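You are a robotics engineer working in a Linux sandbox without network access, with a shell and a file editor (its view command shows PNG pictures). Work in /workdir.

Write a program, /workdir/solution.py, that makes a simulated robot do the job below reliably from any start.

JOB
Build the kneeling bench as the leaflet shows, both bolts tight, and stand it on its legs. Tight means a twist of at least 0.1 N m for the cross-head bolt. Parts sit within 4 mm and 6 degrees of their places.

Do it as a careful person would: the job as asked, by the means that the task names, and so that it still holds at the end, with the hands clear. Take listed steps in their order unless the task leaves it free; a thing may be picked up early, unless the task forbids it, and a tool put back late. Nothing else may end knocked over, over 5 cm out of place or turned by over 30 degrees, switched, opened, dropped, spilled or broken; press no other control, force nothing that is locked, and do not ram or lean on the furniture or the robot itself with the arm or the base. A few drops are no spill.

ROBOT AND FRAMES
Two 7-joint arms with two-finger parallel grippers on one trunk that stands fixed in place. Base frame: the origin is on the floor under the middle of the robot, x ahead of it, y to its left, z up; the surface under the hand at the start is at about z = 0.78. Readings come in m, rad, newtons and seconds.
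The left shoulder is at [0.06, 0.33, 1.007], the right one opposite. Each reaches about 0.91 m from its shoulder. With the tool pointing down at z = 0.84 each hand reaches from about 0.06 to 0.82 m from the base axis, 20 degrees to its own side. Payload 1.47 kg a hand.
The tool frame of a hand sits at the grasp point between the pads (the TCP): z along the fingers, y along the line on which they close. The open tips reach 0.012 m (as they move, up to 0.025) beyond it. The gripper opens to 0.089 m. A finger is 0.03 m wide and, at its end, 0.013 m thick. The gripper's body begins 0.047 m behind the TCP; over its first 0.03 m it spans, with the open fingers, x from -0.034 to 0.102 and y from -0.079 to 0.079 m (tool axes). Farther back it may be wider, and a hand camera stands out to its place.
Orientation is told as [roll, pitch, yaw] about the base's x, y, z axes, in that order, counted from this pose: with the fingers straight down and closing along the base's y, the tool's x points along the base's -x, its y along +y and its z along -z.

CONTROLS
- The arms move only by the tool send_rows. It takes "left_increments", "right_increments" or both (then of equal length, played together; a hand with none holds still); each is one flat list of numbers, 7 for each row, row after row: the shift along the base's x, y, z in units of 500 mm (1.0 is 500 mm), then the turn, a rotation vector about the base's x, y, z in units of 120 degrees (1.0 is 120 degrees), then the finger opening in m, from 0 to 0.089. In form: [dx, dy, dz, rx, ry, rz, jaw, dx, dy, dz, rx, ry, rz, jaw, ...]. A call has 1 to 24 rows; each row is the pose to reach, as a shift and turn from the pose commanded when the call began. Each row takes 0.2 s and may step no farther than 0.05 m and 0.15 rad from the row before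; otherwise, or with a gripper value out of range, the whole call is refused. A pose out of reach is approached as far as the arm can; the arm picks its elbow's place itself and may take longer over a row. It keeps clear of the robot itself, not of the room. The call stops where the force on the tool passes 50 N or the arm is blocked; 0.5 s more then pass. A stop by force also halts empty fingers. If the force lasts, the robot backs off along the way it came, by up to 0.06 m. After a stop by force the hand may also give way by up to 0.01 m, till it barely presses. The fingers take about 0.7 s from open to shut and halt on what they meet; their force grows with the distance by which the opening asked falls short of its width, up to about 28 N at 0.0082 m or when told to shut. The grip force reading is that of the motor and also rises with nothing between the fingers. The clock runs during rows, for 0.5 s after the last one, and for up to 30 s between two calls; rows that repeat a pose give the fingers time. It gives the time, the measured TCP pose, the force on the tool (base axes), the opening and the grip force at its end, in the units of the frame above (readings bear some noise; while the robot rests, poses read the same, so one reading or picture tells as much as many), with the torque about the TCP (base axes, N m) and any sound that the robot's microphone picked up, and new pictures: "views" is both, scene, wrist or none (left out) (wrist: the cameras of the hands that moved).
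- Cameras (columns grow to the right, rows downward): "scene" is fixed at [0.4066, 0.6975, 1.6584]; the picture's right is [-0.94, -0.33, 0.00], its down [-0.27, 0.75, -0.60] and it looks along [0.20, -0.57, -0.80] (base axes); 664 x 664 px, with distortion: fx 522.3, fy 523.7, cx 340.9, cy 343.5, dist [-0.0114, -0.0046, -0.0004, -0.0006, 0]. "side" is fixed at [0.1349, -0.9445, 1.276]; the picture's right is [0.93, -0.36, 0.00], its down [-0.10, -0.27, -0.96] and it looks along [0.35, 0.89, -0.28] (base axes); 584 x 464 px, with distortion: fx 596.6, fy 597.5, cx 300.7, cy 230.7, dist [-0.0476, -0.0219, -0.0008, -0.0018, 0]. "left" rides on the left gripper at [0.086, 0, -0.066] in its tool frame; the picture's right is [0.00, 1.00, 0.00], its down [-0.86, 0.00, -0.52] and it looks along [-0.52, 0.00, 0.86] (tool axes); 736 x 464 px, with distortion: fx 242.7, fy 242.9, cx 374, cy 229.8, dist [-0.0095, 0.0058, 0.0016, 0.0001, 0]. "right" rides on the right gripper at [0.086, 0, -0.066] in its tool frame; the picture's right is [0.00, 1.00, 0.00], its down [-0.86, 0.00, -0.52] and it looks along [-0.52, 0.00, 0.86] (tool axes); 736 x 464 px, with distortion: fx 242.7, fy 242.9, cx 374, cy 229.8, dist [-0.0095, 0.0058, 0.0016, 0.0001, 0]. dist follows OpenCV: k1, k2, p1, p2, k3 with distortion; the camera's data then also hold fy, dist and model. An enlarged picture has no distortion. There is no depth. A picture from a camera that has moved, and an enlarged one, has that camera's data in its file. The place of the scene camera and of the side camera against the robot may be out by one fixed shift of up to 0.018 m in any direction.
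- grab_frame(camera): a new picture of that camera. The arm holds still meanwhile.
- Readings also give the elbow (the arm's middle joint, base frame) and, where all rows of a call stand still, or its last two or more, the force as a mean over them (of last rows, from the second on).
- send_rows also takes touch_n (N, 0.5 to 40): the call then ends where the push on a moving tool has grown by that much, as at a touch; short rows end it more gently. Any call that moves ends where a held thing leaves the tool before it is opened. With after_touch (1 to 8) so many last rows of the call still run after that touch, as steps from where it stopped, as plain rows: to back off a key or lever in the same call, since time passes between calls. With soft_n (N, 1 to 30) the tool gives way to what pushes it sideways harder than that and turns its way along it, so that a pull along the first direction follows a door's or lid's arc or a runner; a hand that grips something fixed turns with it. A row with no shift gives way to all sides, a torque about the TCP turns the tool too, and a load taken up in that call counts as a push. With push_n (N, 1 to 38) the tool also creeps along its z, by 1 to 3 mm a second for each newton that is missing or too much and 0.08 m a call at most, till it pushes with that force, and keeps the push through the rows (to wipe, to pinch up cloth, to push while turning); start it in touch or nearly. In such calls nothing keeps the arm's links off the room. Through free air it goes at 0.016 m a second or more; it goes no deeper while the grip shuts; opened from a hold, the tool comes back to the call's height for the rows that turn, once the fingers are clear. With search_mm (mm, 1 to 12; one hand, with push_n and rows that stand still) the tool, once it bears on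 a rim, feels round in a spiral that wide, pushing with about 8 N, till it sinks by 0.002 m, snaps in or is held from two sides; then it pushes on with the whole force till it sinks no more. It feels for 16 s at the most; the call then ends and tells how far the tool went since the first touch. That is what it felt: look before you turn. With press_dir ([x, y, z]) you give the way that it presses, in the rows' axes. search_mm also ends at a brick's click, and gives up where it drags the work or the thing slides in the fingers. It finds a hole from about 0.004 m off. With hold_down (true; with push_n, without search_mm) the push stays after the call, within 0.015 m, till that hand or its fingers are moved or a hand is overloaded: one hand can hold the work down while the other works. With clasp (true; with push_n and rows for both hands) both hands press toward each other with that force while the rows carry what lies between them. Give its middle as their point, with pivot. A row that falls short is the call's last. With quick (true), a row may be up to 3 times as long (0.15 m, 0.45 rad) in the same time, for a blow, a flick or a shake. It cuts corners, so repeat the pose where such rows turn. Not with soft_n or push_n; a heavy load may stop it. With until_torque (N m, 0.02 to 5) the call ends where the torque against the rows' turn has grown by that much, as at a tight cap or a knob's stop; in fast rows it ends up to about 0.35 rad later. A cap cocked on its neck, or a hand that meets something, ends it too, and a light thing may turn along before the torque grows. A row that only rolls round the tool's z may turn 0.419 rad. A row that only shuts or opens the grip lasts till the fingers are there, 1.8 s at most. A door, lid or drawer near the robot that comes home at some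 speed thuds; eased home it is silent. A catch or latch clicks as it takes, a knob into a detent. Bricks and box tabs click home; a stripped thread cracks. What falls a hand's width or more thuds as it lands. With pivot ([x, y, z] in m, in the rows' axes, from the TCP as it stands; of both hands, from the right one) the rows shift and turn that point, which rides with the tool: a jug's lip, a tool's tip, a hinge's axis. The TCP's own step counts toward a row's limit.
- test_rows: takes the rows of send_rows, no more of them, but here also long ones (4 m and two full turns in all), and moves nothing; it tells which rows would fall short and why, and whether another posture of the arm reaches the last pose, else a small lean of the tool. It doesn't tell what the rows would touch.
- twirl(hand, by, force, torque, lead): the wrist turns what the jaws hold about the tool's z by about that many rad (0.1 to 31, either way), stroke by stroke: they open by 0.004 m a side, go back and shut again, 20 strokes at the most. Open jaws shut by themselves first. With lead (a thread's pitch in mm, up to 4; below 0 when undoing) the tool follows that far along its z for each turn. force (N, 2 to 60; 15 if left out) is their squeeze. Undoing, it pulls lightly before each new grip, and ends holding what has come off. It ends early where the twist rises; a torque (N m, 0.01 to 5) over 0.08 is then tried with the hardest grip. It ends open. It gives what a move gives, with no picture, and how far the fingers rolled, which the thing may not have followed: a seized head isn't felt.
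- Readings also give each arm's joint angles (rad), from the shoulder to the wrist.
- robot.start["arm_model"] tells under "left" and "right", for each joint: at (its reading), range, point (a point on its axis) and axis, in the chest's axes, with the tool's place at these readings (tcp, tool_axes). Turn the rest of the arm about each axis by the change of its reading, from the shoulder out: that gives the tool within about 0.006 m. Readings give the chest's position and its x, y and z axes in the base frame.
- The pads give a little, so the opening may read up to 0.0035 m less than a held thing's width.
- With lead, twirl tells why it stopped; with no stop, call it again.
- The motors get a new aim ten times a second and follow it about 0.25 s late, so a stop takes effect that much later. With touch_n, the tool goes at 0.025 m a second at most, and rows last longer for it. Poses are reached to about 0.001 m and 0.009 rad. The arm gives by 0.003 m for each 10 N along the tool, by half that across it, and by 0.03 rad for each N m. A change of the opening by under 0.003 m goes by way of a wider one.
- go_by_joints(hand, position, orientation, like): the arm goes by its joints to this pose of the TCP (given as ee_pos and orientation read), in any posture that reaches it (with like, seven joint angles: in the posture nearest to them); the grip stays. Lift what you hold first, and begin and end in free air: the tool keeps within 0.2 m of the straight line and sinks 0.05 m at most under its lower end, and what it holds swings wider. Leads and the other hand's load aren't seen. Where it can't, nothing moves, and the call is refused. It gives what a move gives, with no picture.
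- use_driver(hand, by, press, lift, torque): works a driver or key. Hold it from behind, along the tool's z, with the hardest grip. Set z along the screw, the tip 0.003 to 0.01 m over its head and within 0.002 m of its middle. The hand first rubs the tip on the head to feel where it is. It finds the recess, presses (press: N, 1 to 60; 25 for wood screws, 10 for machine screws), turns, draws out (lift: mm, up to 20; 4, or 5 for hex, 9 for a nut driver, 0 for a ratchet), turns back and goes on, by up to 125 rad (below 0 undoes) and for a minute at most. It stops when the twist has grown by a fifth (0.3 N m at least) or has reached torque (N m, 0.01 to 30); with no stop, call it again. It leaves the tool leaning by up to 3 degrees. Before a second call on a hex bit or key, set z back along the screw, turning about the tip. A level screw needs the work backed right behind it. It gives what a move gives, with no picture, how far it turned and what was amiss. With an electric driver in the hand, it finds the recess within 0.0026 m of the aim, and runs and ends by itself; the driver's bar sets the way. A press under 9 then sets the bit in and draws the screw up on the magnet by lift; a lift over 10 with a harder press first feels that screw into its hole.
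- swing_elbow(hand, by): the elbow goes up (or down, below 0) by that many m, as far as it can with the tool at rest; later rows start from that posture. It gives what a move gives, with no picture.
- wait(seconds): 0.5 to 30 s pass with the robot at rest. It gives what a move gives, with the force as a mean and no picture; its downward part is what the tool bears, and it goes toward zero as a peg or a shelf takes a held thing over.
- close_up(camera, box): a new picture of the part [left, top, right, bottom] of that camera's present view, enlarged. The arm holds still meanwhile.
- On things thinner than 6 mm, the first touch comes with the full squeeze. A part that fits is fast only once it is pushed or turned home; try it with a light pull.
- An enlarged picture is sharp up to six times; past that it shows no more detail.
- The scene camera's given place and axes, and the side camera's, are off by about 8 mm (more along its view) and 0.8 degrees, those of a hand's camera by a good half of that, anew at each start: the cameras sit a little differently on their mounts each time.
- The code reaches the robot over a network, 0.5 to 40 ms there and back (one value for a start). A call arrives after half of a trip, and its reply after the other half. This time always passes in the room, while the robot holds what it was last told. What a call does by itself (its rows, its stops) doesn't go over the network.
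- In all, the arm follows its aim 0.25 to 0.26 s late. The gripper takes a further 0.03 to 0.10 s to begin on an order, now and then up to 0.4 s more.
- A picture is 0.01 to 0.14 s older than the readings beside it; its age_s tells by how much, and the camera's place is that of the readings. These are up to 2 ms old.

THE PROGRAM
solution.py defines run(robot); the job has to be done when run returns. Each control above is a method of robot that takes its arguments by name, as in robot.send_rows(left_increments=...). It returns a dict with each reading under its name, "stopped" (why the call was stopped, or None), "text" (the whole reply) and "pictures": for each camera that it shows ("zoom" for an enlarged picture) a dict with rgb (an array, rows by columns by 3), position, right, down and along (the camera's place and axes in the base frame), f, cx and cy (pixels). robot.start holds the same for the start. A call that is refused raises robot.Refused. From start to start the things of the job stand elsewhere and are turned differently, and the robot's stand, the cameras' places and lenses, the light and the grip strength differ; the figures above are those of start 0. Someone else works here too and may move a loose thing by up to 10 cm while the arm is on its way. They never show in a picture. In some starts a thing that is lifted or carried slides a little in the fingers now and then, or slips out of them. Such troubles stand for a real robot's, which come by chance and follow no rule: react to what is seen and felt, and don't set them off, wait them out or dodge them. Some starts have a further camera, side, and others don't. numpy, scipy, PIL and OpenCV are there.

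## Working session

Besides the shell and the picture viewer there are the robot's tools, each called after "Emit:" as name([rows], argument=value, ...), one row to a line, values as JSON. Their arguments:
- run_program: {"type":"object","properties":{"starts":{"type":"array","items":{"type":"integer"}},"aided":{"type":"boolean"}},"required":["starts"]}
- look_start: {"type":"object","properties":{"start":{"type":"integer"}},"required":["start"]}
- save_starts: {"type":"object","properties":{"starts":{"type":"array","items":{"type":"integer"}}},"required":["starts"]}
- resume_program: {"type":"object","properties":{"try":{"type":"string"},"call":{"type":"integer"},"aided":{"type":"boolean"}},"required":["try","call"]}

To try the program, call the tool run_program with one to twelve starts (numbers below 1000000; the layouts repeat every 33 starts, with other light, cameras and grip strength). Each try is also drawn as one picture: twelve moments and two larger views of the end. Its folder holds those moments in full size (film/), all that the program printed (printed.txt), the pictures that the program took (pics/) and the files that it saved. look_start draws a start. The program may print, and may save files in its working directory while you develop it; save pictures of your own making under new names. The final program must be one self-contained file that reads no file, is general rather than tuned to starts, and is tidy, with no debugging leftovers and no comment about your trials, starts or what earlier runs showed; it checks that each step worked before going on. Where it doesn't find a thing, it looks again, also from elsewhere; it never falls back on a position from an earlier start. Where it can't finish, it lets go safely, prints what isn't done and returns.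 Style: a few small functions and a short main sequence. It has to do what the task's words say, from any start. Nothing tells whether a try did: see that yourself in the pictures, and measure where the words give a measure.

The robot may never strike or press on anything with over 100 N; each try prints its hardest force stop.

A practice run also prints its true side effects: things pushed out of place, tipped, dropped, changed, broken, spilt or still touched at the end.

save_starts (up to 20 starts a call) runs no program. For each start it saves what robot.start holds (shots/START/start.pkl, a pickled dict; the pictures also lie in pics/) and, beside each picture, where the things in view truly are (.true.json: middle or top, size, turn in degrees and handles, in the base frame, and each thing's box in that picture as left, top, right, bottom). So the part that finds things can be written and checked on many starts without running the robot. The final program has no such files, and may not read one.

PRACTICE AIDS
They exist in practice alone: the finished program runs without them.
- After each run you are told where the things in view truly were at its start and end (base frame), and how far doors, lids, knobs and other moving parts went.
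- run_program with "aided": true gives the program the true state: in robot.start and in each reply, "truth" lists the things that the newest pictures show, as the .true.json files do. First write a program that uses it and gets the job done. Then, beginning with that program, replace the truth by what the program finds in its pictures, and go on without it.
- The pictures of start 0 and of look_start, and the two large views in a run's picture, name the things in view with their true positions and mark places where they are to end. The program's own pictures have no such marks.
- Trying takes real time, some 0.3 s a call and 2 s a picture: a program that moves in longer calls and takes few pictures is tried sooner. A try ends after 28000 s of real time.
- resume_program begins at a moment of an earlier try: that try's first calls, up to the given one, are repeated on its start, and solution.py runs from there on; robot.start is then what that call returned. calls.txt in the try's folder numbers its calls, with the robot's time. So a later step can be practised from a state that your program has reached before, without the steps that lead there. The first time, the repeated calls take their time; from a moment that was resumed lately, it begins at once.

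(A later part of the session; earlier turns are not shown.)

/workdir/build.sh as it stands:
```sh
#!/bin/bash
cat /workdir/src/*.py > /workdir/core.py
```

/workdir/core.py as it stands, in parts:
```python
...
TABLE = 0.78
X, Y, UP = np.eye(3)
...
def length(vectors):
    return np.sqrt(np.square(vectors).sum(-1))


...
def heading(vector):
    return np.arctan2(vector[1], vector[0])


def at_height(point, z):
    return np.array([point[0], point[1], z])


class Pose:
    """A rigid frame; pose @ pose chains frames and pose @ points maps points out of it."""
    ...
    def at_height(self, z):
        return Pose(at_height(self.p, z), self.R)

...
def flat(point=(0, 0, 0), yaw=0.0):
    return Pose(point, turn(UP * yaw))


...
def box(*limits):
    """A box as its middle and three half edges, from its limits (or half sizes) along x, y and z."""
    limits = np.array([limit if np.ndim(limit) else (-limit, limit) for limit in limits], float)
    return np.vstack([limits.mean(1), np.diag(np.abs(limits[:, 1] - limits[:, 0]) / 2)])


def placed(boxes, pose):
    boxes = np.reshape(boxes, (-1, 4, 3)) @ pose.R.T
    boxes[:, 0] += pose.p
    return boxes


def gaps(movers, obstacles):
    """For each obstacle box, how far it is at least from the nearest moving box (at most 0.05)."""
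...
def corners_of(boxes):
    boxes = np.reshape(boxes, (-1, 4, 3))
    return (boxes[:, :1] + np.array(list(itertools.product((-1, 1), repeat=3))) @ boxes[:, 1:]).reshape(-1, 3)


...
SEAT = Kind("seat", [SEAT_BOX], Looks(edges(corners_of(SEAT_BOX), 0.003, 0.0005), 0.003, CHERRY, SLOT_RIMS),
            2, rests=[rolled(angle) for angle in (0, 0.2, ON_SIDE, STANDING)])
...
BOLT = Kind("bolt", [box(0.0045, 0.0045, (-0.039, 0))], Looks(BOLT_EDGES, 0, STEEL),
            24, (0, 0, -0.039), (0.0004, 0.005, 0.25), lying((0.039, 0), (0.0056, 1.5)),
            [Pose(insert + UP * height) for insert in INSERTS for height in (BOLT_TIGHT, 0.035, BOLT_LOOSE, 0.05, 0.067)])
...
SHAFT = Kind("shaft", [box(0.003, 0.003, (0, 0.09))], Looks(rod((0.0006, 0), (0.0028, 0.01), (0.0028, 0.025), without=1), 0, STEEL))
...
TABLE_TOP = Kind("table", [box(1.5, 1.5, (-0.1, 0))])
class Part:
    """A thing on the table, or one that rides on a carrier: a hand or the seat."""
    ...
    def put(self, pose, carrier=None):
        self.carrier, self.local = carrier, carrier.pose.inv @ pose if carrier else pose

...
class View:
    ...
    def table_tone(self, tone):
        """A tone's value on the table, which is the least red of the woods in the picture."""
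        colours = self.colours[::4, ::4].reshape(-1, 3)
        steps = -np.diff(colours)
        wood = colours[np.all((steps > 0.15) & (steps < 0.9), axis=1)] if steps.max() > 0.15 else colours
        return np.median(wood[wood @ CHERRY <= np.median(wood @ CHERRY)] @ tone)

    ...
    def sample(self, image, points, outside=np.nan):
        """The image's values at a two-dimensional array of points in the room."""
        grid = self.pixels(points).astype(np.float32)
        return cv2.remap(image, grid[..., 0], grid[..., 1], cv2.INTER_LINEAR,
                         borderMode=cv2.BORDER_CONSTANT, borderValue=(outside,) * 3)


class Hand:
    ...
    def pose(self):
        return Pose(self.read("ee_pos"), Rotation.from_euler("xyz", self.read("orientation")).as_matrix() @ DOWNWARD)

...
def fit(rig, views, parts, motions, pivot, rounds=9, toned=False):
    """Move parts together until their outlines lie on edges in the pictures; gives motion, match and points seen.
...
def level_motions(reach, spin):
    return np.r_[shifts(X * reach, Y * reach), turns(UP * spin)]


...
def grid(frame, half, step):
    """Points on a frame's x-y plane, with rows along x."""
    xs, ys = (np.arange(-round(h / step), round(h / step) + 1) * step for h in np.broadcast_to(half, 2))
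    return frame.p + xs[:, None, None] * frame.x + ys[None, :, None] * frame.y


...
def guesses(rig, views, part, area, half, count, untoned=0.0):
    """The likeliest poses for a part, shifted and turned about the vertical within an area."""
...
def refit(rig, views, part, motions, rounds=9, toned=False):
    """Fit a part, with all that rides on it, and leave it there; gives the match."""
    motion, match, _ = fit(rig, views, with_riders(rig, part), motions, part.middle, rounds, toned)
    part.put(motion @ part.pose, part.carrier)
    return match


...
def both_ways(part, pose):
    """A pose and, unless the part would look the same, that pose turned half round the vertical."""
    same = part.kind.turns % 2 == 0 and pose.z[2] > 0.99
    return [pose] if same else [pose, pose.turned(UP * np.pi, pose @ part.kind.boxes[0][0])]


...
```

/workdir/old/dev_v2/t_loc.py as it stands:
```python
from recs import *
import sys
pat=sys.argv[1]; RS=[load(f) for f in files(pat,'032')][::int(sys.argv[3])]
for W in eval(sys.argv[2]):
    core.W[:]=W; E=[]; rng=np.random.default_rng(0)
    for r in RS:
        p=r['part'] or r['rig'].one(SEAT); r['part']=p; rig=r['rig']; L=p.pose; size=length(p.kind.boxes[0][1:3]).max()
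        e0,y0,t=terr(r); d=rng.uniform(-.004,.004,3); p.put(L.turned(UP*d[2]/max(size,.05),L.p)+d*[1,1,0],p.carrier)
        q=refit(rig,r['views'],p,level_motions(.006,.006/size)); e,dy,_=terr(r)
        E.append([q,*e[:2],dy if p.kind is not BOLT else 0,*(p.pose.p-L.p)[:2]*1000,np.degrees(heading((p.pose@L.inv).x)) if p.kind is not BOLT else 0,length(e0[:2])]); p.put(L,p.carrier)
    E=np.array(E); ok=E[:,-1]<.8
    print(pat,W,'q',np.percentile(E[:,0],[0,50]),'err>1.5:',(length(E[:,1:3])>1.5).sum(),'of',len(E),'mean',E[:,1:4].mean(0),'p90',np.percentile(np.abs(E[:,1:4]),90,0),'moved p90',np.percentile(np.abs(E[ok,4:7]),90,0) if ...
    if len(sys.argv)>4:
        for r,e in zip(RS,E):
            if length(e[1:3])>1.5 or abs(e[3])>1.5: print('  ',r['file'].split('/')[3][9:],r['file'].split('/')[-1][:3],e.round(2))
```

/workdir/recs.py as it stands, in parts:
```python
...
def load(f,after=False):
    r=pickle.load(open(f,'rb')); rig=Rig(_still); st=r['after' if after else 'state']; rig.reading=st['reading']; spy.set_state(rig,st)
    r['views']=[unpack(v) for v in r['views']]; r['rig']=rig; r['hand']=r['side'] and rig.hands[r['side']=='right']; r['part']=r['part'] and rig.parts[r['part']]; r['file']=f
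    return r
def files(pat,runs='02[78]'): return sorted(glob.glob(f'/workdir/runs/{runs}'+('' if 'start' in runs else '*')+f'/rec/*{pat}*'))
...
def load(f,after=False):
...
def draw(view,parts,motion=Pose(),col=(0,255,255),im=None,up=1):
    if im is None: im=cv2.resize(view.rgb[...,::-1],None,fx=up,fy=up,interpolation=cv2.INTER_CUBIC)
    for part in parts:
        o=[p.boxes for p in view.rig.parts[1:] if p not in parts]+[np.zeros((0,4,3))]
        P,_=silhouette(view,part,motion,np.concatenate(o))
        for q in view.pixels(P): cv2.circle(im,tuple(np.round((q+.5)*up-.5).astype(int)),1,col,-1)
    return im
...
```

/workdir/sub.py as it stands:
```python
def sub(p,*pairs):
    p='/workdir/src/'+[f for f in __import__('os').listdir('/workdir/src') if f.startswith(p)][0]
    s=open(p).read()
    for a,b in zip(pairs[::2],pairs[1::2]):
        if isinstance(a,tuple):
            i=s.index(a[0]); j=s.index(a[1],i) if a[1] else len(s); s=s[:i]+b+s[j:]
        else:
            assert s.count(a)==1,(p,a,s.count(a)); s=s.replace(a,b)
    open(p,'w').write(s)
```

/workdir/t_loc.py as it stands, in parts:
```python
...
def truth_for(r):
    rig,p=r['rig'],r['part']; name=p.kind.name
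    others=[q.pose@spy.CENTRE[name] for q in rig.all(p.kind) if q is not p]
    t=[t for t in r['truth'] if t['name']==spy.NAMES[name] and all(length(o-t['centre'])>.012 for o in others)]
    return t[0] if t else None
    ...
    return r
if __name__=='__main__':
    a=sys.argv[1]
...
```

```bash
cd /workdir && cut -c1-230 runs/048_start71/log.txt | head -48
```

```text
 17  22.4 #1 sight leg moved 0.6 err [-0.7  0.4  0. ] yaw 93.3/-87.0 tilt 0.0/0 q [0.59] max 0.59 
 18  26.6      l {'touch_n': 6} [0.5833, 0.1358, 0.9537] F [-0.6, -0.3, 0.4] M [-0.01, 0.03, -0.02] jaw 0.0398
 21  29.1 close_on left leg [0.5835 0.1372 0.9529] lean 0.45 roll 0.5 q7 0.7 jaw 0.0179
 24  30.8 #2 held leg moved 0.0 err [-0.2 -0.3 -0.3] yaw 93.2/-87.0 tilt 0.2/0 q [0.61, 0.62] max 0.63 
 27  35.7 #3 stays seat moved 0.0 err [-0.1  0.1  0. ] yaw 90.1/-90.0 tilt 0.0/0 q [0.57, 0.56] max 0.57 
 29  35.7 #4 held leg moved 31.7 err [-1.6  4.5 -1.5] yaw 90.1/-90.0 tilt 0.5/3 q [0.4, 0.55] max 0.69 
 30  38.4      l {'touch_n': 7.0} [0.3438, 0.2111, 0.9958] F [0.1, -0.1, -0.8] M [0.03, 0.07, 0.01] jaw 0.0179
 33  41.5      l {'touch_n': 3.5} [0.3442, 0.2115, 0.9918] F [0.0, 0.1, 0.2] M [0.04, 0.02, 0.01] jaw 0.0179 stopped in row 6 (left hand): touch; the commanded pose now 
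 37  45.2      l {'touch_n': 3.5} [0.3429, 0.2109, 0.9915] F [1.1, -0.1, -0.8] M [0.03, 0.02, 0.01] jaw 0.0179 stopped in row 6 (left hand): touch; the commanded pose now 
 40  48.4      l {'touch_n': 3.5} [0.3435, 0.2103, 0.9911] F [0.4, 0.6, 0.1] M [0.02, 0.04, 0.01] jaw 0.0179 stopped in row 6 (left hand): touch; the commanded pose now 
 43  51.5      l {'touch_n': 3.5} [0.3427, 0.2096, 0.991] F [0.6, -0.7, -0.8] M [0.01, -0.02, 0.0] jaw 0.0179 stopped in row 6 (left hand): touch; the commanded pose now 
 47  55.3      l {'touch_n': 3.5} [0.3414, 0.2112, 0.9905] F [0.0, 0.3, -1.4] M [-0.01, 0.06, 0.04] jaw 0.0179 stopped in row 6 (left hand): touch; the commanded pose now 
 51  59.1      l {'touch_n': 3.5} [0.3425, 0.2093, 0.9902] F [-0.1, 1.0, -1.6] M [0.0, 0.02, -0.02] jaw 0.0179 stopped in row 6 (left hand): touch; the commanded pose now 
 54  62.3      l {'touch_n': 3.5} [0.3437, 0.2141, 0.9893] F [1.0, 0.2, 0.0] M [-0.02, -0.04, 0.02] jaw 0.0179 stopped in row 6 (left hand): touch; the commanded pose now 
 55  63.1      l {'touch_n': 5} [0.3435, 0.2146, 0.9893] F [0.6, 1.1, 4.3] M [0.0, 0.04, 0.02] jaw 0.0179
 55  63.1 insert left [0.3435 0.2146 0.9893] lean 0.55 roll 0.7 q7 0.9 jaw 0.0179
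 56  64.7      l {'touch_n': 2.5} [0.3374, 0.2137, 0.9911] F [0.4, -0.2, 1.1] M [0.0, 0.04, 0.02] jaw 0.0179 stopped in row 5 (left hand): touch; the commanded pose now 
 57  66.3      l {'touch_n': 3.5} [0.3486, 0.2136, 0.9885] F [-0.6, 0.2, 0.3] M [0.0, 0.0, 0.04] jaw 0.0179 stopped in row 6 (left hand): touch; the commanded pose now 
 58  67.2 lower_leg left [0.3489 0.2135 0.9876] lean 0.48 roll 0.6 q7 0.9 jaw 0.0242
 59  68.1      l {} [0.3489, 0.2135, 0.9876] F [-0.13, 0.05, -0.14] M [-0.01, -0.01, 0.0] jaw 0.0396 heard: click
 60  69.8 let_go left seat [0.3488 0.2129 1.0637] lean 0.48 roll 0.7 q7 0.8 jaw 0.0396
 65  71.9 #5 seat seat moved 0.5 err [-0.5  0.4  0. ] yaw 90.1/-90.0 tilt 0.0/0 q [0.46] max 0.46 
 75 110.6 #6 locate leg moved 207.5 err [-182.    -2.9  -67. ] yaw -89.9/-86.0 tilt 90.0/48 q [0.27, 0.23] max 0.49 
 75 110.6 #7 inspect leg moved 207.9 err [-182.    -2.9  -67. ] yaw -89.9/-86.0 tilt 90.0/48 q [0.27, 0.26] max 0.28 
 75 110.6 #7 inspect seat moved 0.5 err [-0.5  0.4  0. ] yaw 90.1/-90.0 tilt 0.0/0 q [0.27, 0.26] max 0.28 
 77 143.7   elbow left [-0.122   0.5077  1.167 ] [-0.1622  0.4082  1.1889] tool moved 0.0007 None
 80 153.5      r {} [0.1811, 0.191, 1.0503] F [-0.2, 0.2, 0.1] M [-0.03, -0.01, -0.02] jaw 0.0283 right hand out of reach, approached as far as the arm can: row 22 (row 22: the arm would meet the other arm; short by 0.013 m and 0.
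 81 154.2      r {} [0.1802, 0.1905, 1.0494] F [-0.3, 0.0, -0.2] M [0.03, 0.01, -0.01] jaw 0.0283 right hand out of reach, approached as far as the arm can: row 1 (row 1: the arm would meet the other arm; short by 0.012 m and 0.0 
 81 154.2 relay leg
 81 154.2 PRINT Trouble with setting the legs: the right arm stopped: out of reach
 81 154.2 ['run', 'set_legs', 'relay', 'pick', 'approach', 'travel', 'fly', 'follow']
 81 154.2 back_away left [0.2993 0.5501 1.1511] lean 0.01 roll 0.3 q7 0.6 jaw 0.0396
 83 156.2      r {'touch_n': 10} [0.1802, 0.1905, 1.0494] F [-0.1, 1.0, -0.2] M [0.0, 0.0, 0.0] jaw 0.0883 right hand out of reach, approached as far as the arm can: row 2 (row 2: the arm would meet the other arm; short by 0.006 m
 84 159.5      r {'touch_n': 10} [0.1378, 0.1917, 1.0917] F [0.1, 0.7, -0.5] M [0.0, -0.01, -0.03] jaw 0.0883
 84 159.5 back_away right [0.1378 0.1917 1.0917] lean 0.79 roll -1.8 q7 2.0 jaw 0.0883
 86 162.7   elbow right [-0.0874 -0.4311  1.2445] [ 0.0211 -0.4542  1.2744] tool moved 0.0003 None
 94 171.6 #8 seat seat moved 0.2 err [-0.4  0.6  0. ] yaw 90.1/-90.0 tilt 0.0/0 q [0.51] max 0.51 
 94 171.6 #9 inspect seat moved 0.2 err [-0.4  0.6  0. ] yaw 90.1/-90.0 tilt 0.0/0 q [] max 0 
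 94 171.6 recover
 97 179.2   elbow right [-0.0159 -0.5868  1.1393] [-0.0637 -0.352   1.2784] tool moved 0.0006 None
 99 185.7      r {} [0.1809, 0.1814, 1.0501] F [-0.1, 0.1, 0.4] M [0.02, 0.01, -0.03] jaw 0.029 right hand out of reach, approached as far as the arm can: row 21 (row 21: the arm would meet the other arm; short by 0.008 m and 0.01
100 186.5      r {} [0.1803, 0.1849, 1.0435] F [0.5, -0.3, -0.3] M [0.0, -0.01, 0.02] jaw 0.029 right hand out of reach, approached as far as the arm can: row 1 (row 1: the arm would meet the robot's body; short by 0.007 m and 0.0
101 187.2      r {} [0.1801, 0.1848, 1.0436] F [0.1, -0.1, 0.5] M [0.04, -0.01, 0.0] jaw 0.029 right hand out of reach, approached as far as the arm can: row 1 (row 1: the arm would meet the other arm; short by 0.035 m and 0.0 rad
101 187.2 relay leg
101 187.2 PRINT Trouble with setting the legs: the right arm stopped: out of reach
101 187.2 ['run', 'set_legs', 'relay', 'pick', 'approach', 'travel', 'fly', 'follow']
101 187.2 back_away left [0.3008 0.5521 1.151 ] lean 0.01 roll 0.3 q7 0.6 jaw 0.0396
103 189.4      r {'touch_n': 10} [0.1801, 0.1849, 1.0436] F [-1.4, 0.1, -0.1] M [-0.02, -0.04, 0.0] jaw 0.0888 right hand out of reach, approached as far as the arm can: row 2 (row 2: the arm would meet the other arm; short by 0.0
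```

```bash
cd /workdir && export OMP_NUM_THREADS=1 && cat > t_x.py <<'E'
from recs import *
ims=[]
for f in ('002_held_leg','004_held_leg'):
    r=load(f'/workdir/runs/048_start71/rec/{f}.pkl',True); p=r['part']; print(p.local.p,[t for t in r['truth'] if t['name']=='bench leg'],p.pose.p,r['hand'].pose.p)
    ims+=[cv2.resize(draw(v,[p]),(736,464)) for v in r['views']]
r=load('/workdir/runs/048_start71/rec/006_locate_leg.pkl',True); ims+=[cv2.resize(draw(v,[r['part']]),(736,464)) for v in r['views'][0:3:2]]
cv2.imwrite('pics/m.png',np.vstack([np.hstack(ims[k:k+2]) for k in (0,2,4)]))
E
python t_x.py
```

```text
[-0.06 -0.    0.15] [{'name': 'bench leg', 'centre': [0.593, 0.139, 0.914], 'size': [0.018, 0.13, 0.174], 'yaw': -87.0, 'tilt': 0, 'foot_top_z': [0.826, 1.001]}, {'name': 'bench leg', 'centre': [0.599, 0.067, 0.881], 'size': [0.018, 0.13, 0.174], 'yaw': 93.0, 'tilt': 0, 'foot_top_z': [0.794, 0.968]}] [0.59 0.14 0.83] [0.58 0.14 0.99]
[-0.07 -0.    0.18] [{'name': 'bench leg', 'centre': [0.373, 0.206, 0.887], 'size': [0.018, 0.13, 0.174], 'yaw': -90.0, 'tilt': 3, 'foot_top_z': [0.799, 0.975]}, {'name': 'bench leg', 'centre': [0.599, 0.067, 0.881], 'size': [0.018, 0.13, 0.174], 'yaw': 93.0, 'tilt': 0, 'foot_top_z': [0.794, 0.968]}] [0.37 0.21 0.8 ] [0.36 0.21 0.99]
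```

View /workdir/pics/m.png

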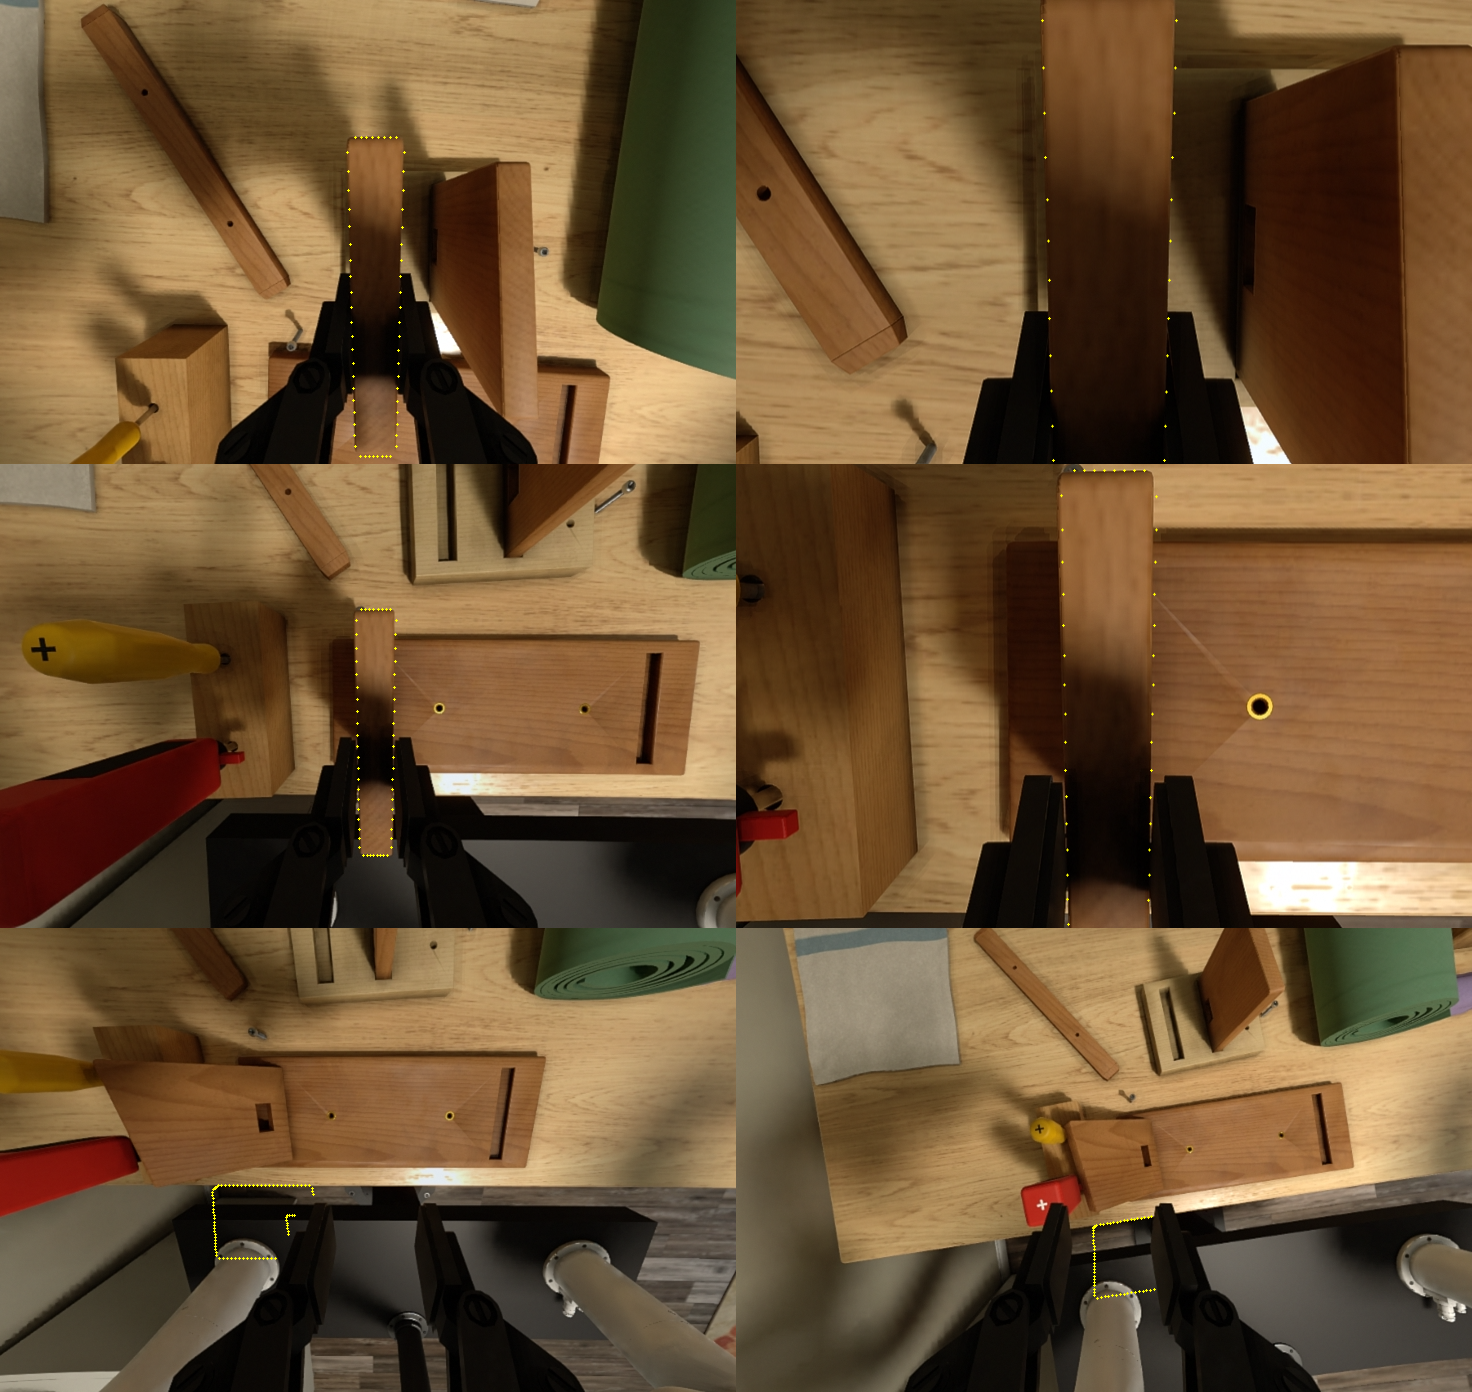

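```bash
cd /workdir && export OMP_NUM_THREADS=1 && grep -n "PRINT\|'run'\|recover" runs/048_start12/log.txt | head -5 | cut -c1-200; cat > t_x.py <<'E'
from recs import *
ims=[]
for f in ('106/rec/029_locate_bolt','13/rec/003_locate_leg','13/rec/009_locate_leg'):
    r=load(f'/workdir/runs/048_start{f}.pkl',True); p=r['part']; print(len(r['views']),load(r['file'])['part'].middle)
    V=r['views']; V=V[:2] if '009' not in f else V[2:4]
    ims+=[cv2.resize(draw(v,[p]),(736,464)) for v in V]
cv2.imwrite('pics/m.png',np.vstack([np.hstack(ims[k:k+2]) for k in (0,2,4)]))
E
python t_x.py
```

```text
87:202 305.5 PRINT Trouble with putting the bolts in: forced drop
88:202 305.5 ['run', 'set_bolts', 'bring']
92:204 310.0 recover
96:229 332.8 PRINT Trouble with setting the legs: no hand can get at the leg
97:229 332.8 ['run', 'set_legs', 'pick', 'approach']
4 [0.53 0.02 0.86]
6 [0.69 0.21 0.88]
6 [0.69 0.21 0.88]
```

View /workdir/pics/m.png

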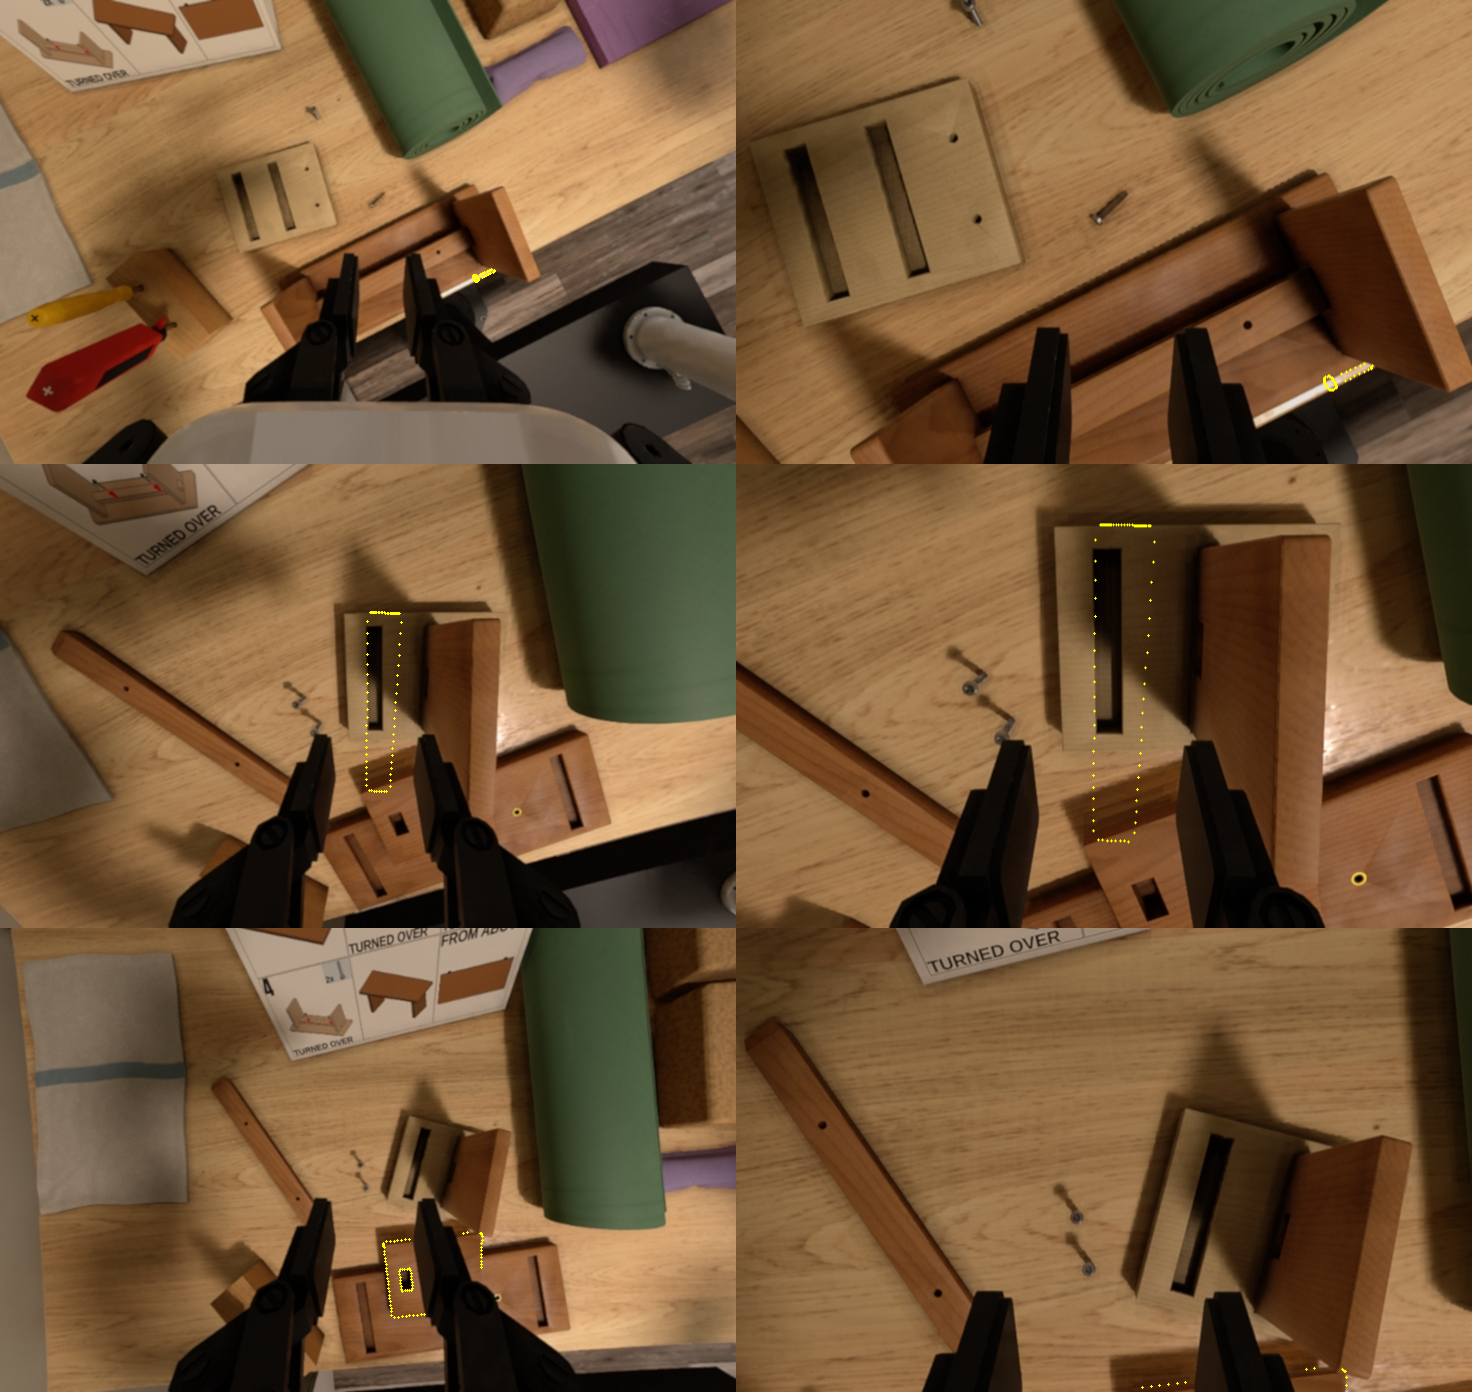

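```bash
cd /workdir && export OMP_NUM_THREADS=1 && python - <<'E'
from sub import sub
sub('e',('def resting_places','def search_fallen'),'''def rests_there(rig, part, pose):
    """Whether a part could stay in a pose: on the table, not inside anything, and with something under its middle."""
    own, others = placed(part.kind.boxes, pose), rig.boxes(part)
    under = Pose(at_height(own[0, 0], corners_of(own)[:, 2].min()))
    return ((rig.front.inv @ under.p)[1] < 0.1 and gaps(own, others).min() > (-0.04 if part.kind is SEAT else -0.006)
            and (part.kind is SEAT or gaps(placed(box(0.001, 0.001, 0.005), under), others).min() < 0))


def resting_places(rig, views, part, area, half):
    """Likely poses within an area for a part that stands as it did, or rests on the table or on a low thing."""
    boxes, before = rig.boxes(part), part.pose
    tops = np.unique(np.round((boxes[:, 0, 2] + np.abs(boxes[:, 1:, 2]).sum(1)) / 0.004)) * 0.004
    tops = tops[tops < TABLE + (0.01 if part.kind is SEAT else 0.05)]
    for rest in [before] + [flat(UP * top, heading(before.x)) @ rest for rest in part.kind.rests for top in tops]:
        part.put(rest)
        poses = [pose for _, pose in guesses(rig, views, part, area, half, 40, 0.1) if rests_there(rig, part, pose)]
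        yield from (pose for guess in poses[:5] for pose in both_ways(part, guess))


''')
E
./build.sh; cat > t_c.py <<'E'
from t_loc import *
FF=[f for f in F if 'seat' not in f]+files('locate','048_start106')[:1]+files('locate','048_start3')+files('locate','048_start13')[:3]+files('locate','048_start71')
FF=list(dict.fromkeys(FF))
def cands(f):
    r=load(f); rig=r['rig']; p=r['part']; t=truth_for(r); V=r['views'][:4] if 'drop' in f else r['views'][:6]
    if t is None: return
    p.put(p.pose); area=flat(p.middle,heading(rig.front.x)); out=[]
    for pose in list(resting_places(rig,V,p,area,.2)):
        p.put(pose); toned=refit(rig,V,p,level_motions(.01,.012/p.size),5,toned=True)
        m,match,count=fit(rig,V,[p],level_motions(np.clip(.2*p.size,.004,.02),.008/p.size),p.middle,7); P=m@p.pose; p.put(P)
        t2=fit(rig,V,[p],level_motions(.001,.001/p.size),p.middle,3,True)[1]
        out.append((length(P@spy.CENTRE[p.kind.name]-t['centre'])*1000,toned,match,count,t2,(P.p,P.R)))
    key=lambda c:-(c[1]+c[2]-.5)*np.sqrt(c[3])
    good=sorted([c for c in out if c[0]<5],key=key)[:1]; bad=sorted([c for c in out if c[0]>25],key=key)[:2]
    show=lambda c:f"t{c[1]:.2f}/{c[4]:.2f} m{c[2]:.2f} n{c[3]}"
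    print(FF.index(f),f[14:].replace('/rec','').replace('start','')[:-4],'tilt',t['tilt'],'GOOD',*map(show,good),'BAD',' | '.join(map(show,bad)),flush=True)
    pickle.dump(out,open(f'/tmp/c{FF.index(f)}.pkl','wb'))
if __name__=='__main__':
    for f in FF[int(sys.argv[1])::2]: cands(f)
E
(python t_c.py 0 > /tmp/a.txt 2>&1 &  python t_c.py 1 > /tmp/b.txt 2>&1; wait; cat /tmp/a.txt /tmp/b.txt | sort -n)
```

```text
0 038_3/007_drop_bolt tilt 85 GOOD t0.34/0.30 m0.51 n258 BAD t0.32/0.30 m0.47 n258 | t0.33/0.29 m0.45 n258
1 038_3/008_drop_bolt tilt 85 GOOD t0.35/0.35 m0.54 n260 BAD t0.35/0.32 m0.43 n264 | t0.34/0.32 m0.43 n264
2 038_3/009_drop_leg tilt 0 GOOD t0.34/0.34 m0.62 n326 BAD t0.24/0.25 m0.41 n250 | t0.26/0.26 m0.33 n494
3 038_33/007_drop_bolt tilt 85 GOOD t0.46/0.46 m0.45 n232 BAD t0.31/0.31 m0.44 n256 | t0.34/0.34 m0.45 n128
4 038_33/008_drop_bolt tilt 0 GOOD t0.42/0.42 m0.46 n252 BAD t0.42/0.42 m0.45 n219 | t0.39/0.39 m0.44 n241
5 038_40/001_drop_bolt tilt 0 GOOD t0.56/0.56 m0.53 n252 BAD t0.37/0.39 m0.41 n108 | t0.36/0.36 m0.38 n121
6 038_40/002_drop_bolt tilt 0 GOOD t0.53/0.53 m0.43 n252 BAD t0.29/0.25 m0.37 n256 | t0.27/0.24 m0.38 n227
7 038_40/003_drop_leg tilt 0 GOOD t0.42/0.42 m0.57 n384 BAD t0.26/0.35 m0.49 n183 | t0.31/0.32 m0.39 n262
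8 038_6/001_drop_bolt tilt 85 GOOD t0.55/0.55 m0.54 n260 BAD t0.32/0.33 m0.42 n94 | t0.23/0.25 m0.40 n170
9 038_6/002_drop_bolt tilt 0 GOOD t0.63/0.63 m0.60 n256 BAD t0.32/0.29 m0.32 n256 | t0.23/0.23 m0.29 n256
10 038_6/003_drop_leg tilt 0 GOOD t0.27/0.20 m0.55 n333 BAD t0.27/0.25 m0.40 n307 | t0.23/0.23 m0.39 n346
11 038_68/001_drop_bolt tilt 85 GOOD t0.52/0.52 m0.47 n260 BAD t0.27/0.28 m0.28 n58 | t0.24/0.24 m0.27 n190
12 038_68/002_drop_bolt tilt 85 GOOD t0.51/0.46 m0.47 n211 BAD t0.45/0.41 m0.44 n203 | t0.42/0.42 m0.40 n258
13 038_68/003_drop_bar tilt 0 GOOD t0.26/0.27 m0.73 n649 BAD t0.20/0.13 m0.31 n567 | t0.21/0.17 m0.29 n596
14 038_71/007_drop_bolt tilt 0 GOOD t0.45/0.45 m0.51 n256 BAD t0.23/0.21 m0.48 n260 | t0.28/0.21 m0.41 n264
15 038_71/008_drop_bar tilt 0 GOOD t0.45/0.45 m0.59 n517 BAD t0.14/0.14 m0.26 n659 | t0.14/0.13 m0.20 n595
16 047_106/020_locate_bar tilt 0 GOOD t0.31/0.31 m0.64 n500 BAD t0.17/0.17 m0.29 n502 | t0.17/0.17 m0.27 n593
17 047_106/042_locate_bolt tilt 0 GOOD t0.37/0.37 m0.55 n256 BAD t0.29/0.23 m0.42 n181 | t0.30/0.22 m0.38 n201
18 047_108/015_locate_bar tilt 0 GOOD t0.43/0.43 m0.65 n613 BAD t0.17/0.18 m0.25 n560 | t0.17/0.17 m0.23 n537
19 047_108/070_locate_driver tilt 88 GOOD t0.63/0.63 m0.57 n332 BAD t0.60/0.61 m0.55 n312 | t0.24/0.23 m0.40 n374
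20 037_68/017_locate_bar tilt 0 GOOD t0.42/0.43 m0.62 n599 BAD t0.25/0.25 m0.40 n534 | t0.19/0.25 m0.39 n536
21 037_68/046_locate_bolt tilt 0 GOOD BAD t0.31/0.31 m0.38 n320 | t0.28/0.28 m0.43 n214
22 037_83/042_locate_bolt tilt 0 GOOD BAD t0.32/0.32 m0.40 n244 | t0.25/0.24 m0.46 n252
23 035_38/018_locate_bar tilt 0 GOOD t0.44/0.44 m0.63 n748 BAD t0.20/0.22 m0.31 n311 | t0.16/0.18 m0.31 n672
24 035_38/045_locate_driver tilt 1 GOOD BAD 
25 048_106/029_locate_bolt tilt 85 GOOD BAD t0.43/0.40 m0.49 n112 | t0.31/0.31 m0.46 n262
26 048_106/032_locate_bolt tilt 85 GOOD t0.33/0.33 m0.48 n192 BAD t0.37/0.37 m0.46 n138
27 048_12/030_locate_leg tilt 0 GOOD BAD t0.43/0.43 m0.46 n297 | t0.41/0.31 m0.45 n285
28 048_12/032_locate_leg tilt 0 GOOD BAD t0.35/0.13 m0.53 n258 | t0.42/0.42 m0.42 n273
29 048_12/036_locate_leg tilt 0 GOOD BAD t0.21/0.11 m0.33 n163 | t0.22/0.22 m0.31 n143
30 048_12/039_locate_leg tilt 0 GOOD BAD t0.42/0.30 m0.45 n284 | t0.39/0.31 m0.47 n289
31 048_12/041_locate_leg tilt 0 GOOD BAD t0.34/0.14 m0.54 n255 | t0.42/0.41 m0.44 n276
32 048_13/003_locate_leg tilt 90 GOOD BAD t0.22/0.21 m0.33 n459 | t0.24/0.24 m0.31 n457
33 048_13/005_locate_leg tilt 90 GOOD BAD t0.27/0.18 m0.35 n548 | t0.20/0.19 m0.37 n550
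34 048_13/007_locate_leg tilt 90 GOOD BAD t0.34/0.34 m0.41 n311 | t0.33/0.28 m0.41 n292
35 048_13/009_locate_leg tilt 90 GOOD BAD t0.23/0.20 m0.36 n456 | t0.23/0.21 m0.35 n458
36 048_13/011_locate_leg tilt 90 GOOD BAD t0.22/0.20 m0.32 n320 | t0.23/0.23 m0.29 n461
37 048_13/013_locate_leg tilt 90 GOOD BAD t0.27/0.24 m0.36 n380 | t0.23/0.23 m0.31 n454
38 048_13/015_locate_leg tilt 90 GOOD BAD t0.23/0.20 m0.32 n463 | t0.22/0.21 m0.33 n459
39 048_3/029_locate_bolt tilt 85 GOOD t0.46/0.46 m0.47 n260 BAD t0.23/0.23 m0.38 n256 | t0.29/0.28 m0.32 n200
40 048_3/032_locate_bolt tilt 85 GOOD t0.47/0.47 m0.48 n386 BAD t0.33/0.32 m0.35 n302 | t0.33/0.32 m0.35 n302
41 048_3/034_locate_bolt tilt 85 GOOD t0.46/0.45 m0.50 n388 BAD t0.23/0.24 m0.40 n384 | t0.28/0.27 m0.33 n202
42 048_71/006_locate_leg tilt 48 GOOD BAD t0.23/0.23 m0.31 n447 | t0.17/0.15 m0.28 n463
```

```bash
cd /workdir && export OMP_NUM_THREADS=1 && cat > t_x.py <<'E'
from t_c import *
rows=[]
for k in (0,1,3,8,11,12,25,39):
    r=load(FF[k]); t=truth_for(r); V=r['views'][:4]; G=grid(flat(t['centre']),.045,.0005); row=[]
    for v in V[1::2]:
        c=v.sample(v.colours,G); rgb=np.nan_to_num(np.exp(c)-6)[...,::-1].clip(0,255).astype(np.uint8); tone=np.nan_to_num(c@STEEL-v.table_tone(STEEL))
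        row+=[rgb,cv2.cvtColor(np.clip(100+tone*60,0,255).astype(np.uint8),cv2.COLOR_GRAY2BGR)]
    rows.append(np.hstack(row))
cv2.imwrite('pics/m.png',np.vstack([np.hstack(rows[k:k+2]) for k in (0,2,4,6)]))
E
python t_x.py
```

```text
(no output)
```

View /workdir/pics/m.png

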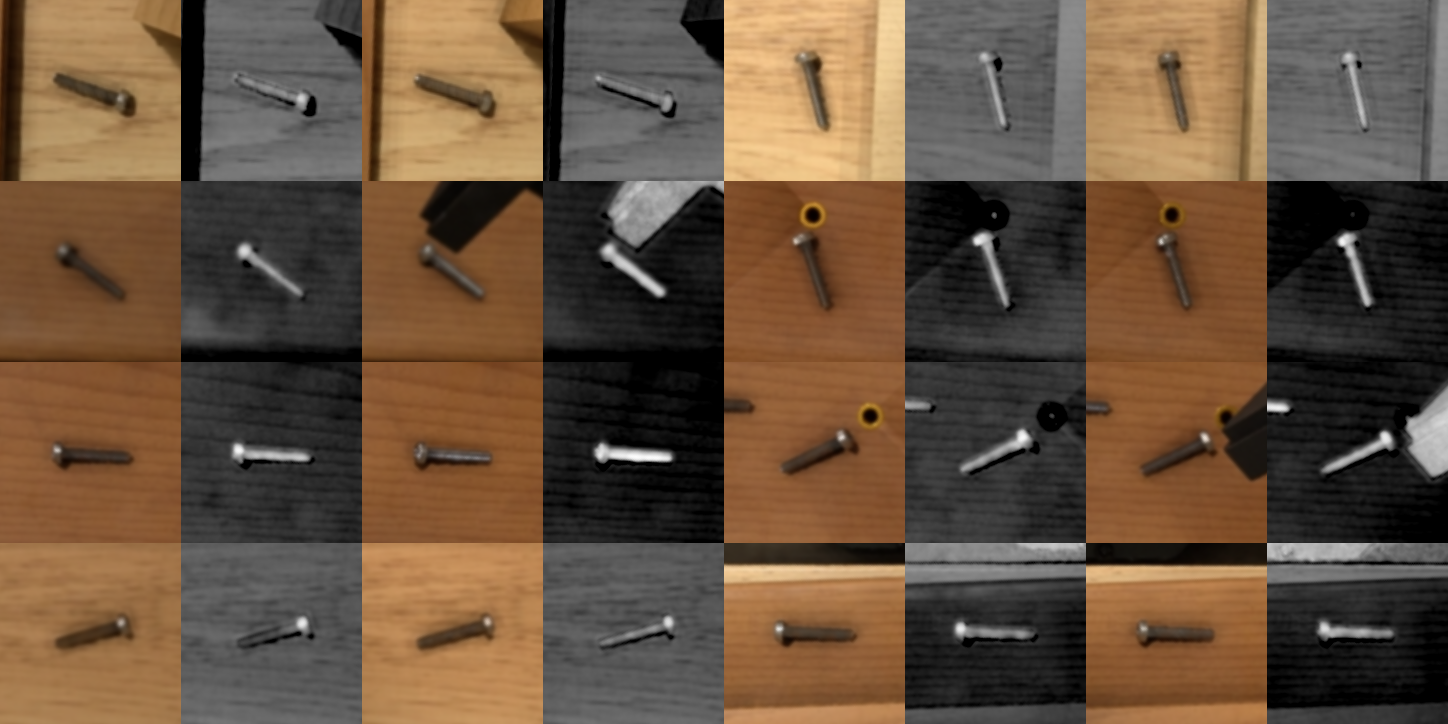

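```bash
cd /workdir && export OMP_NUM_THREADS=1 && cat > t_y.py <<'E'
from recs import *
import sys
S=files('survey','0[34]*'); S=list({f.split('/')[3][9:]:f for f in S}.values())
def test(f,tone):
    r=load(f,True); rig=r['rig']; V=r['views'][:10]; T=[np.array(t['centre']) for t in r['truth'] if 'bolt' in t['name']]
    rig.parts=[p for p in rig.parts if p.kind.looks and p.kind not in(BOLT,SHAFT) or p.kind is TABLE_TOP]
    K=BOLT._replace(looks=BOLT.looks._replace(tone=np.float32(tone))); p=Part(K,flat(UP*(TABLE+.039))); good=[];bad=[]
    for score,g in guesses(rig,V,p,rig.front@Pose([.1,-.2,0]),(.45,.32),6):
        p.put(g); m=refit(rig,V,p,level_motions(.01,.012/p.size),5,toned=True)
        (good if min(length((t-p.pose.p)[:2]) for t in T)<.005 else bad).append((m*np.cbrt(score),m))
    good=sorted(good)[::-1][:2]
    return '%.2f/%.2f(%.2f)'%(good[-1][0] if len(good)>1 else 0,max(bad)[0],min(g[1] for g in good) if good else 0)
for f in S[int(sys.argv[1])::2]:
    try: print(f.split('/')[3],*[test(f,t) for t in ((-4,0,4),(-5,0,4),(-5,0,3))],flush=True)
    except Exception as e: print(f,repr(e))
E
(python t_y.py 0 > /tmp/a.txt 2>&1 &  python t_y.py 1 > /tmp/b.txt 2>&1; wait; cat /tmp/a.txt /tmp/b.txt)
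```

```text
032_start12 0.17/0.10(0.41) 0.28/0.10(0.50) 0.34/0.14(0.53)
032_start14 0.17/0.10(0.38) 0.26/0.09(0.45) 0.29/0.13(0.48)
032_start16 0.12/0.09(0.34) 0.27/0.10(0.47) 0.35/0.15(0.54)
035_start18 0.21/0.10(0.41) 0.29/0.10(0.48) 0.30/0.11(0.50)
035_start3 0.16/0.07(0.40) 0.27/0.13(0.47) 0.31/0.16(0.51)
035_start33 0.19/0.14(0.41) 0.27/0.11(0.46) 0.30/0.13(0.48)
035_start35 0.18/0.09(0.41) 0.29/0.17(0.49) 0.33/0.19(0.52)
035_start38 0.20/0.11(0.40) 0.28/0.09(0.46) 0.29/0.15(0.49)
037_start67 0.22/0.09(0.44) 0.29/0.11(0.49) 0.30/0.12(0.51)
037_start71 0.18/0.12(0.39) 0.29/0.10(0.47) 0.31/0.15(0.51)
037_start83 0.17/0.08(0.41) 0.26/0.11(0.47) 0.29/0.14(0.50)
046_start104 0.14/0.09(0.34) 0.25/0.11(0.45) 0.30/0.15(0.51)
047_start106 0.13/0.15(0.38) 0.23/0.10(0.46) 0.28/0.14(0.49)
048_start137 0.17/0.11(0.38) 0.28/0.10(0.46) 0.29/0.15(0.50)
048_start143 0.17/0.10(0.40) 0.29/0.10(0.49) 0.33/0.18(0.54)
032_start13 0.16/0.09(0.37) 0.26/0.13(0.46) 0.31/0.16(0.50)
032_start15 0.11/0.10(0.32) 0.23/0.12(0.43) 0.30/0.13(0.50)
032_start17 0.21/0.11(0.44) 0.27/0.10(0.47) 0.28/0.12(0.48)
035_start19 0.23/0.07(0.42) 0.28/0.11(0.48) 0.29/0.21(0.50)
035_start6 0.21/0.09(0.42) 0.29/0.09(0.48) 0.30/0.14(0.50)
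035_start34 0.19/0.09(0.42) 0.26/0.12(0.46) 0.27/0.14(0.47)
035_start37 0.21/0.10(0.42) 0.30/0.11(0.50) 0.32/0.17(0.54)
035_start40 0.17/0.15(0.41) 0.27/0.11(0.49) 0.31/0.14(0.52)
037_start68 0.19/0.09(0.42) 0.28/0.10(0.48) 0.32/0.12(0.52)
037_start73 0.16/0.13(0.40) 0.27/0.12(0.49) 0.31/0.15(0.52)
037_start85 0.17/0.08(0.41) 0.25/0.08(0.47) 0.29/0.15(0.49)
046_start108 0.20/0.09(0.40) 0.32/0.11(0.50) 0.33/0.14(0.53)
048_start133 0.17/0.10(0.39) 0.27/0.10(0.47) 0.31/0.18(0.49)
048_start141 0.23/0.10(0.43) 0.30/0.09(0.49) 0.32/0.15(0.51)
048_start146 0.17/0.12(0.39) 0.28/0.08(0.47) 0.31/0.17(0.51)
```

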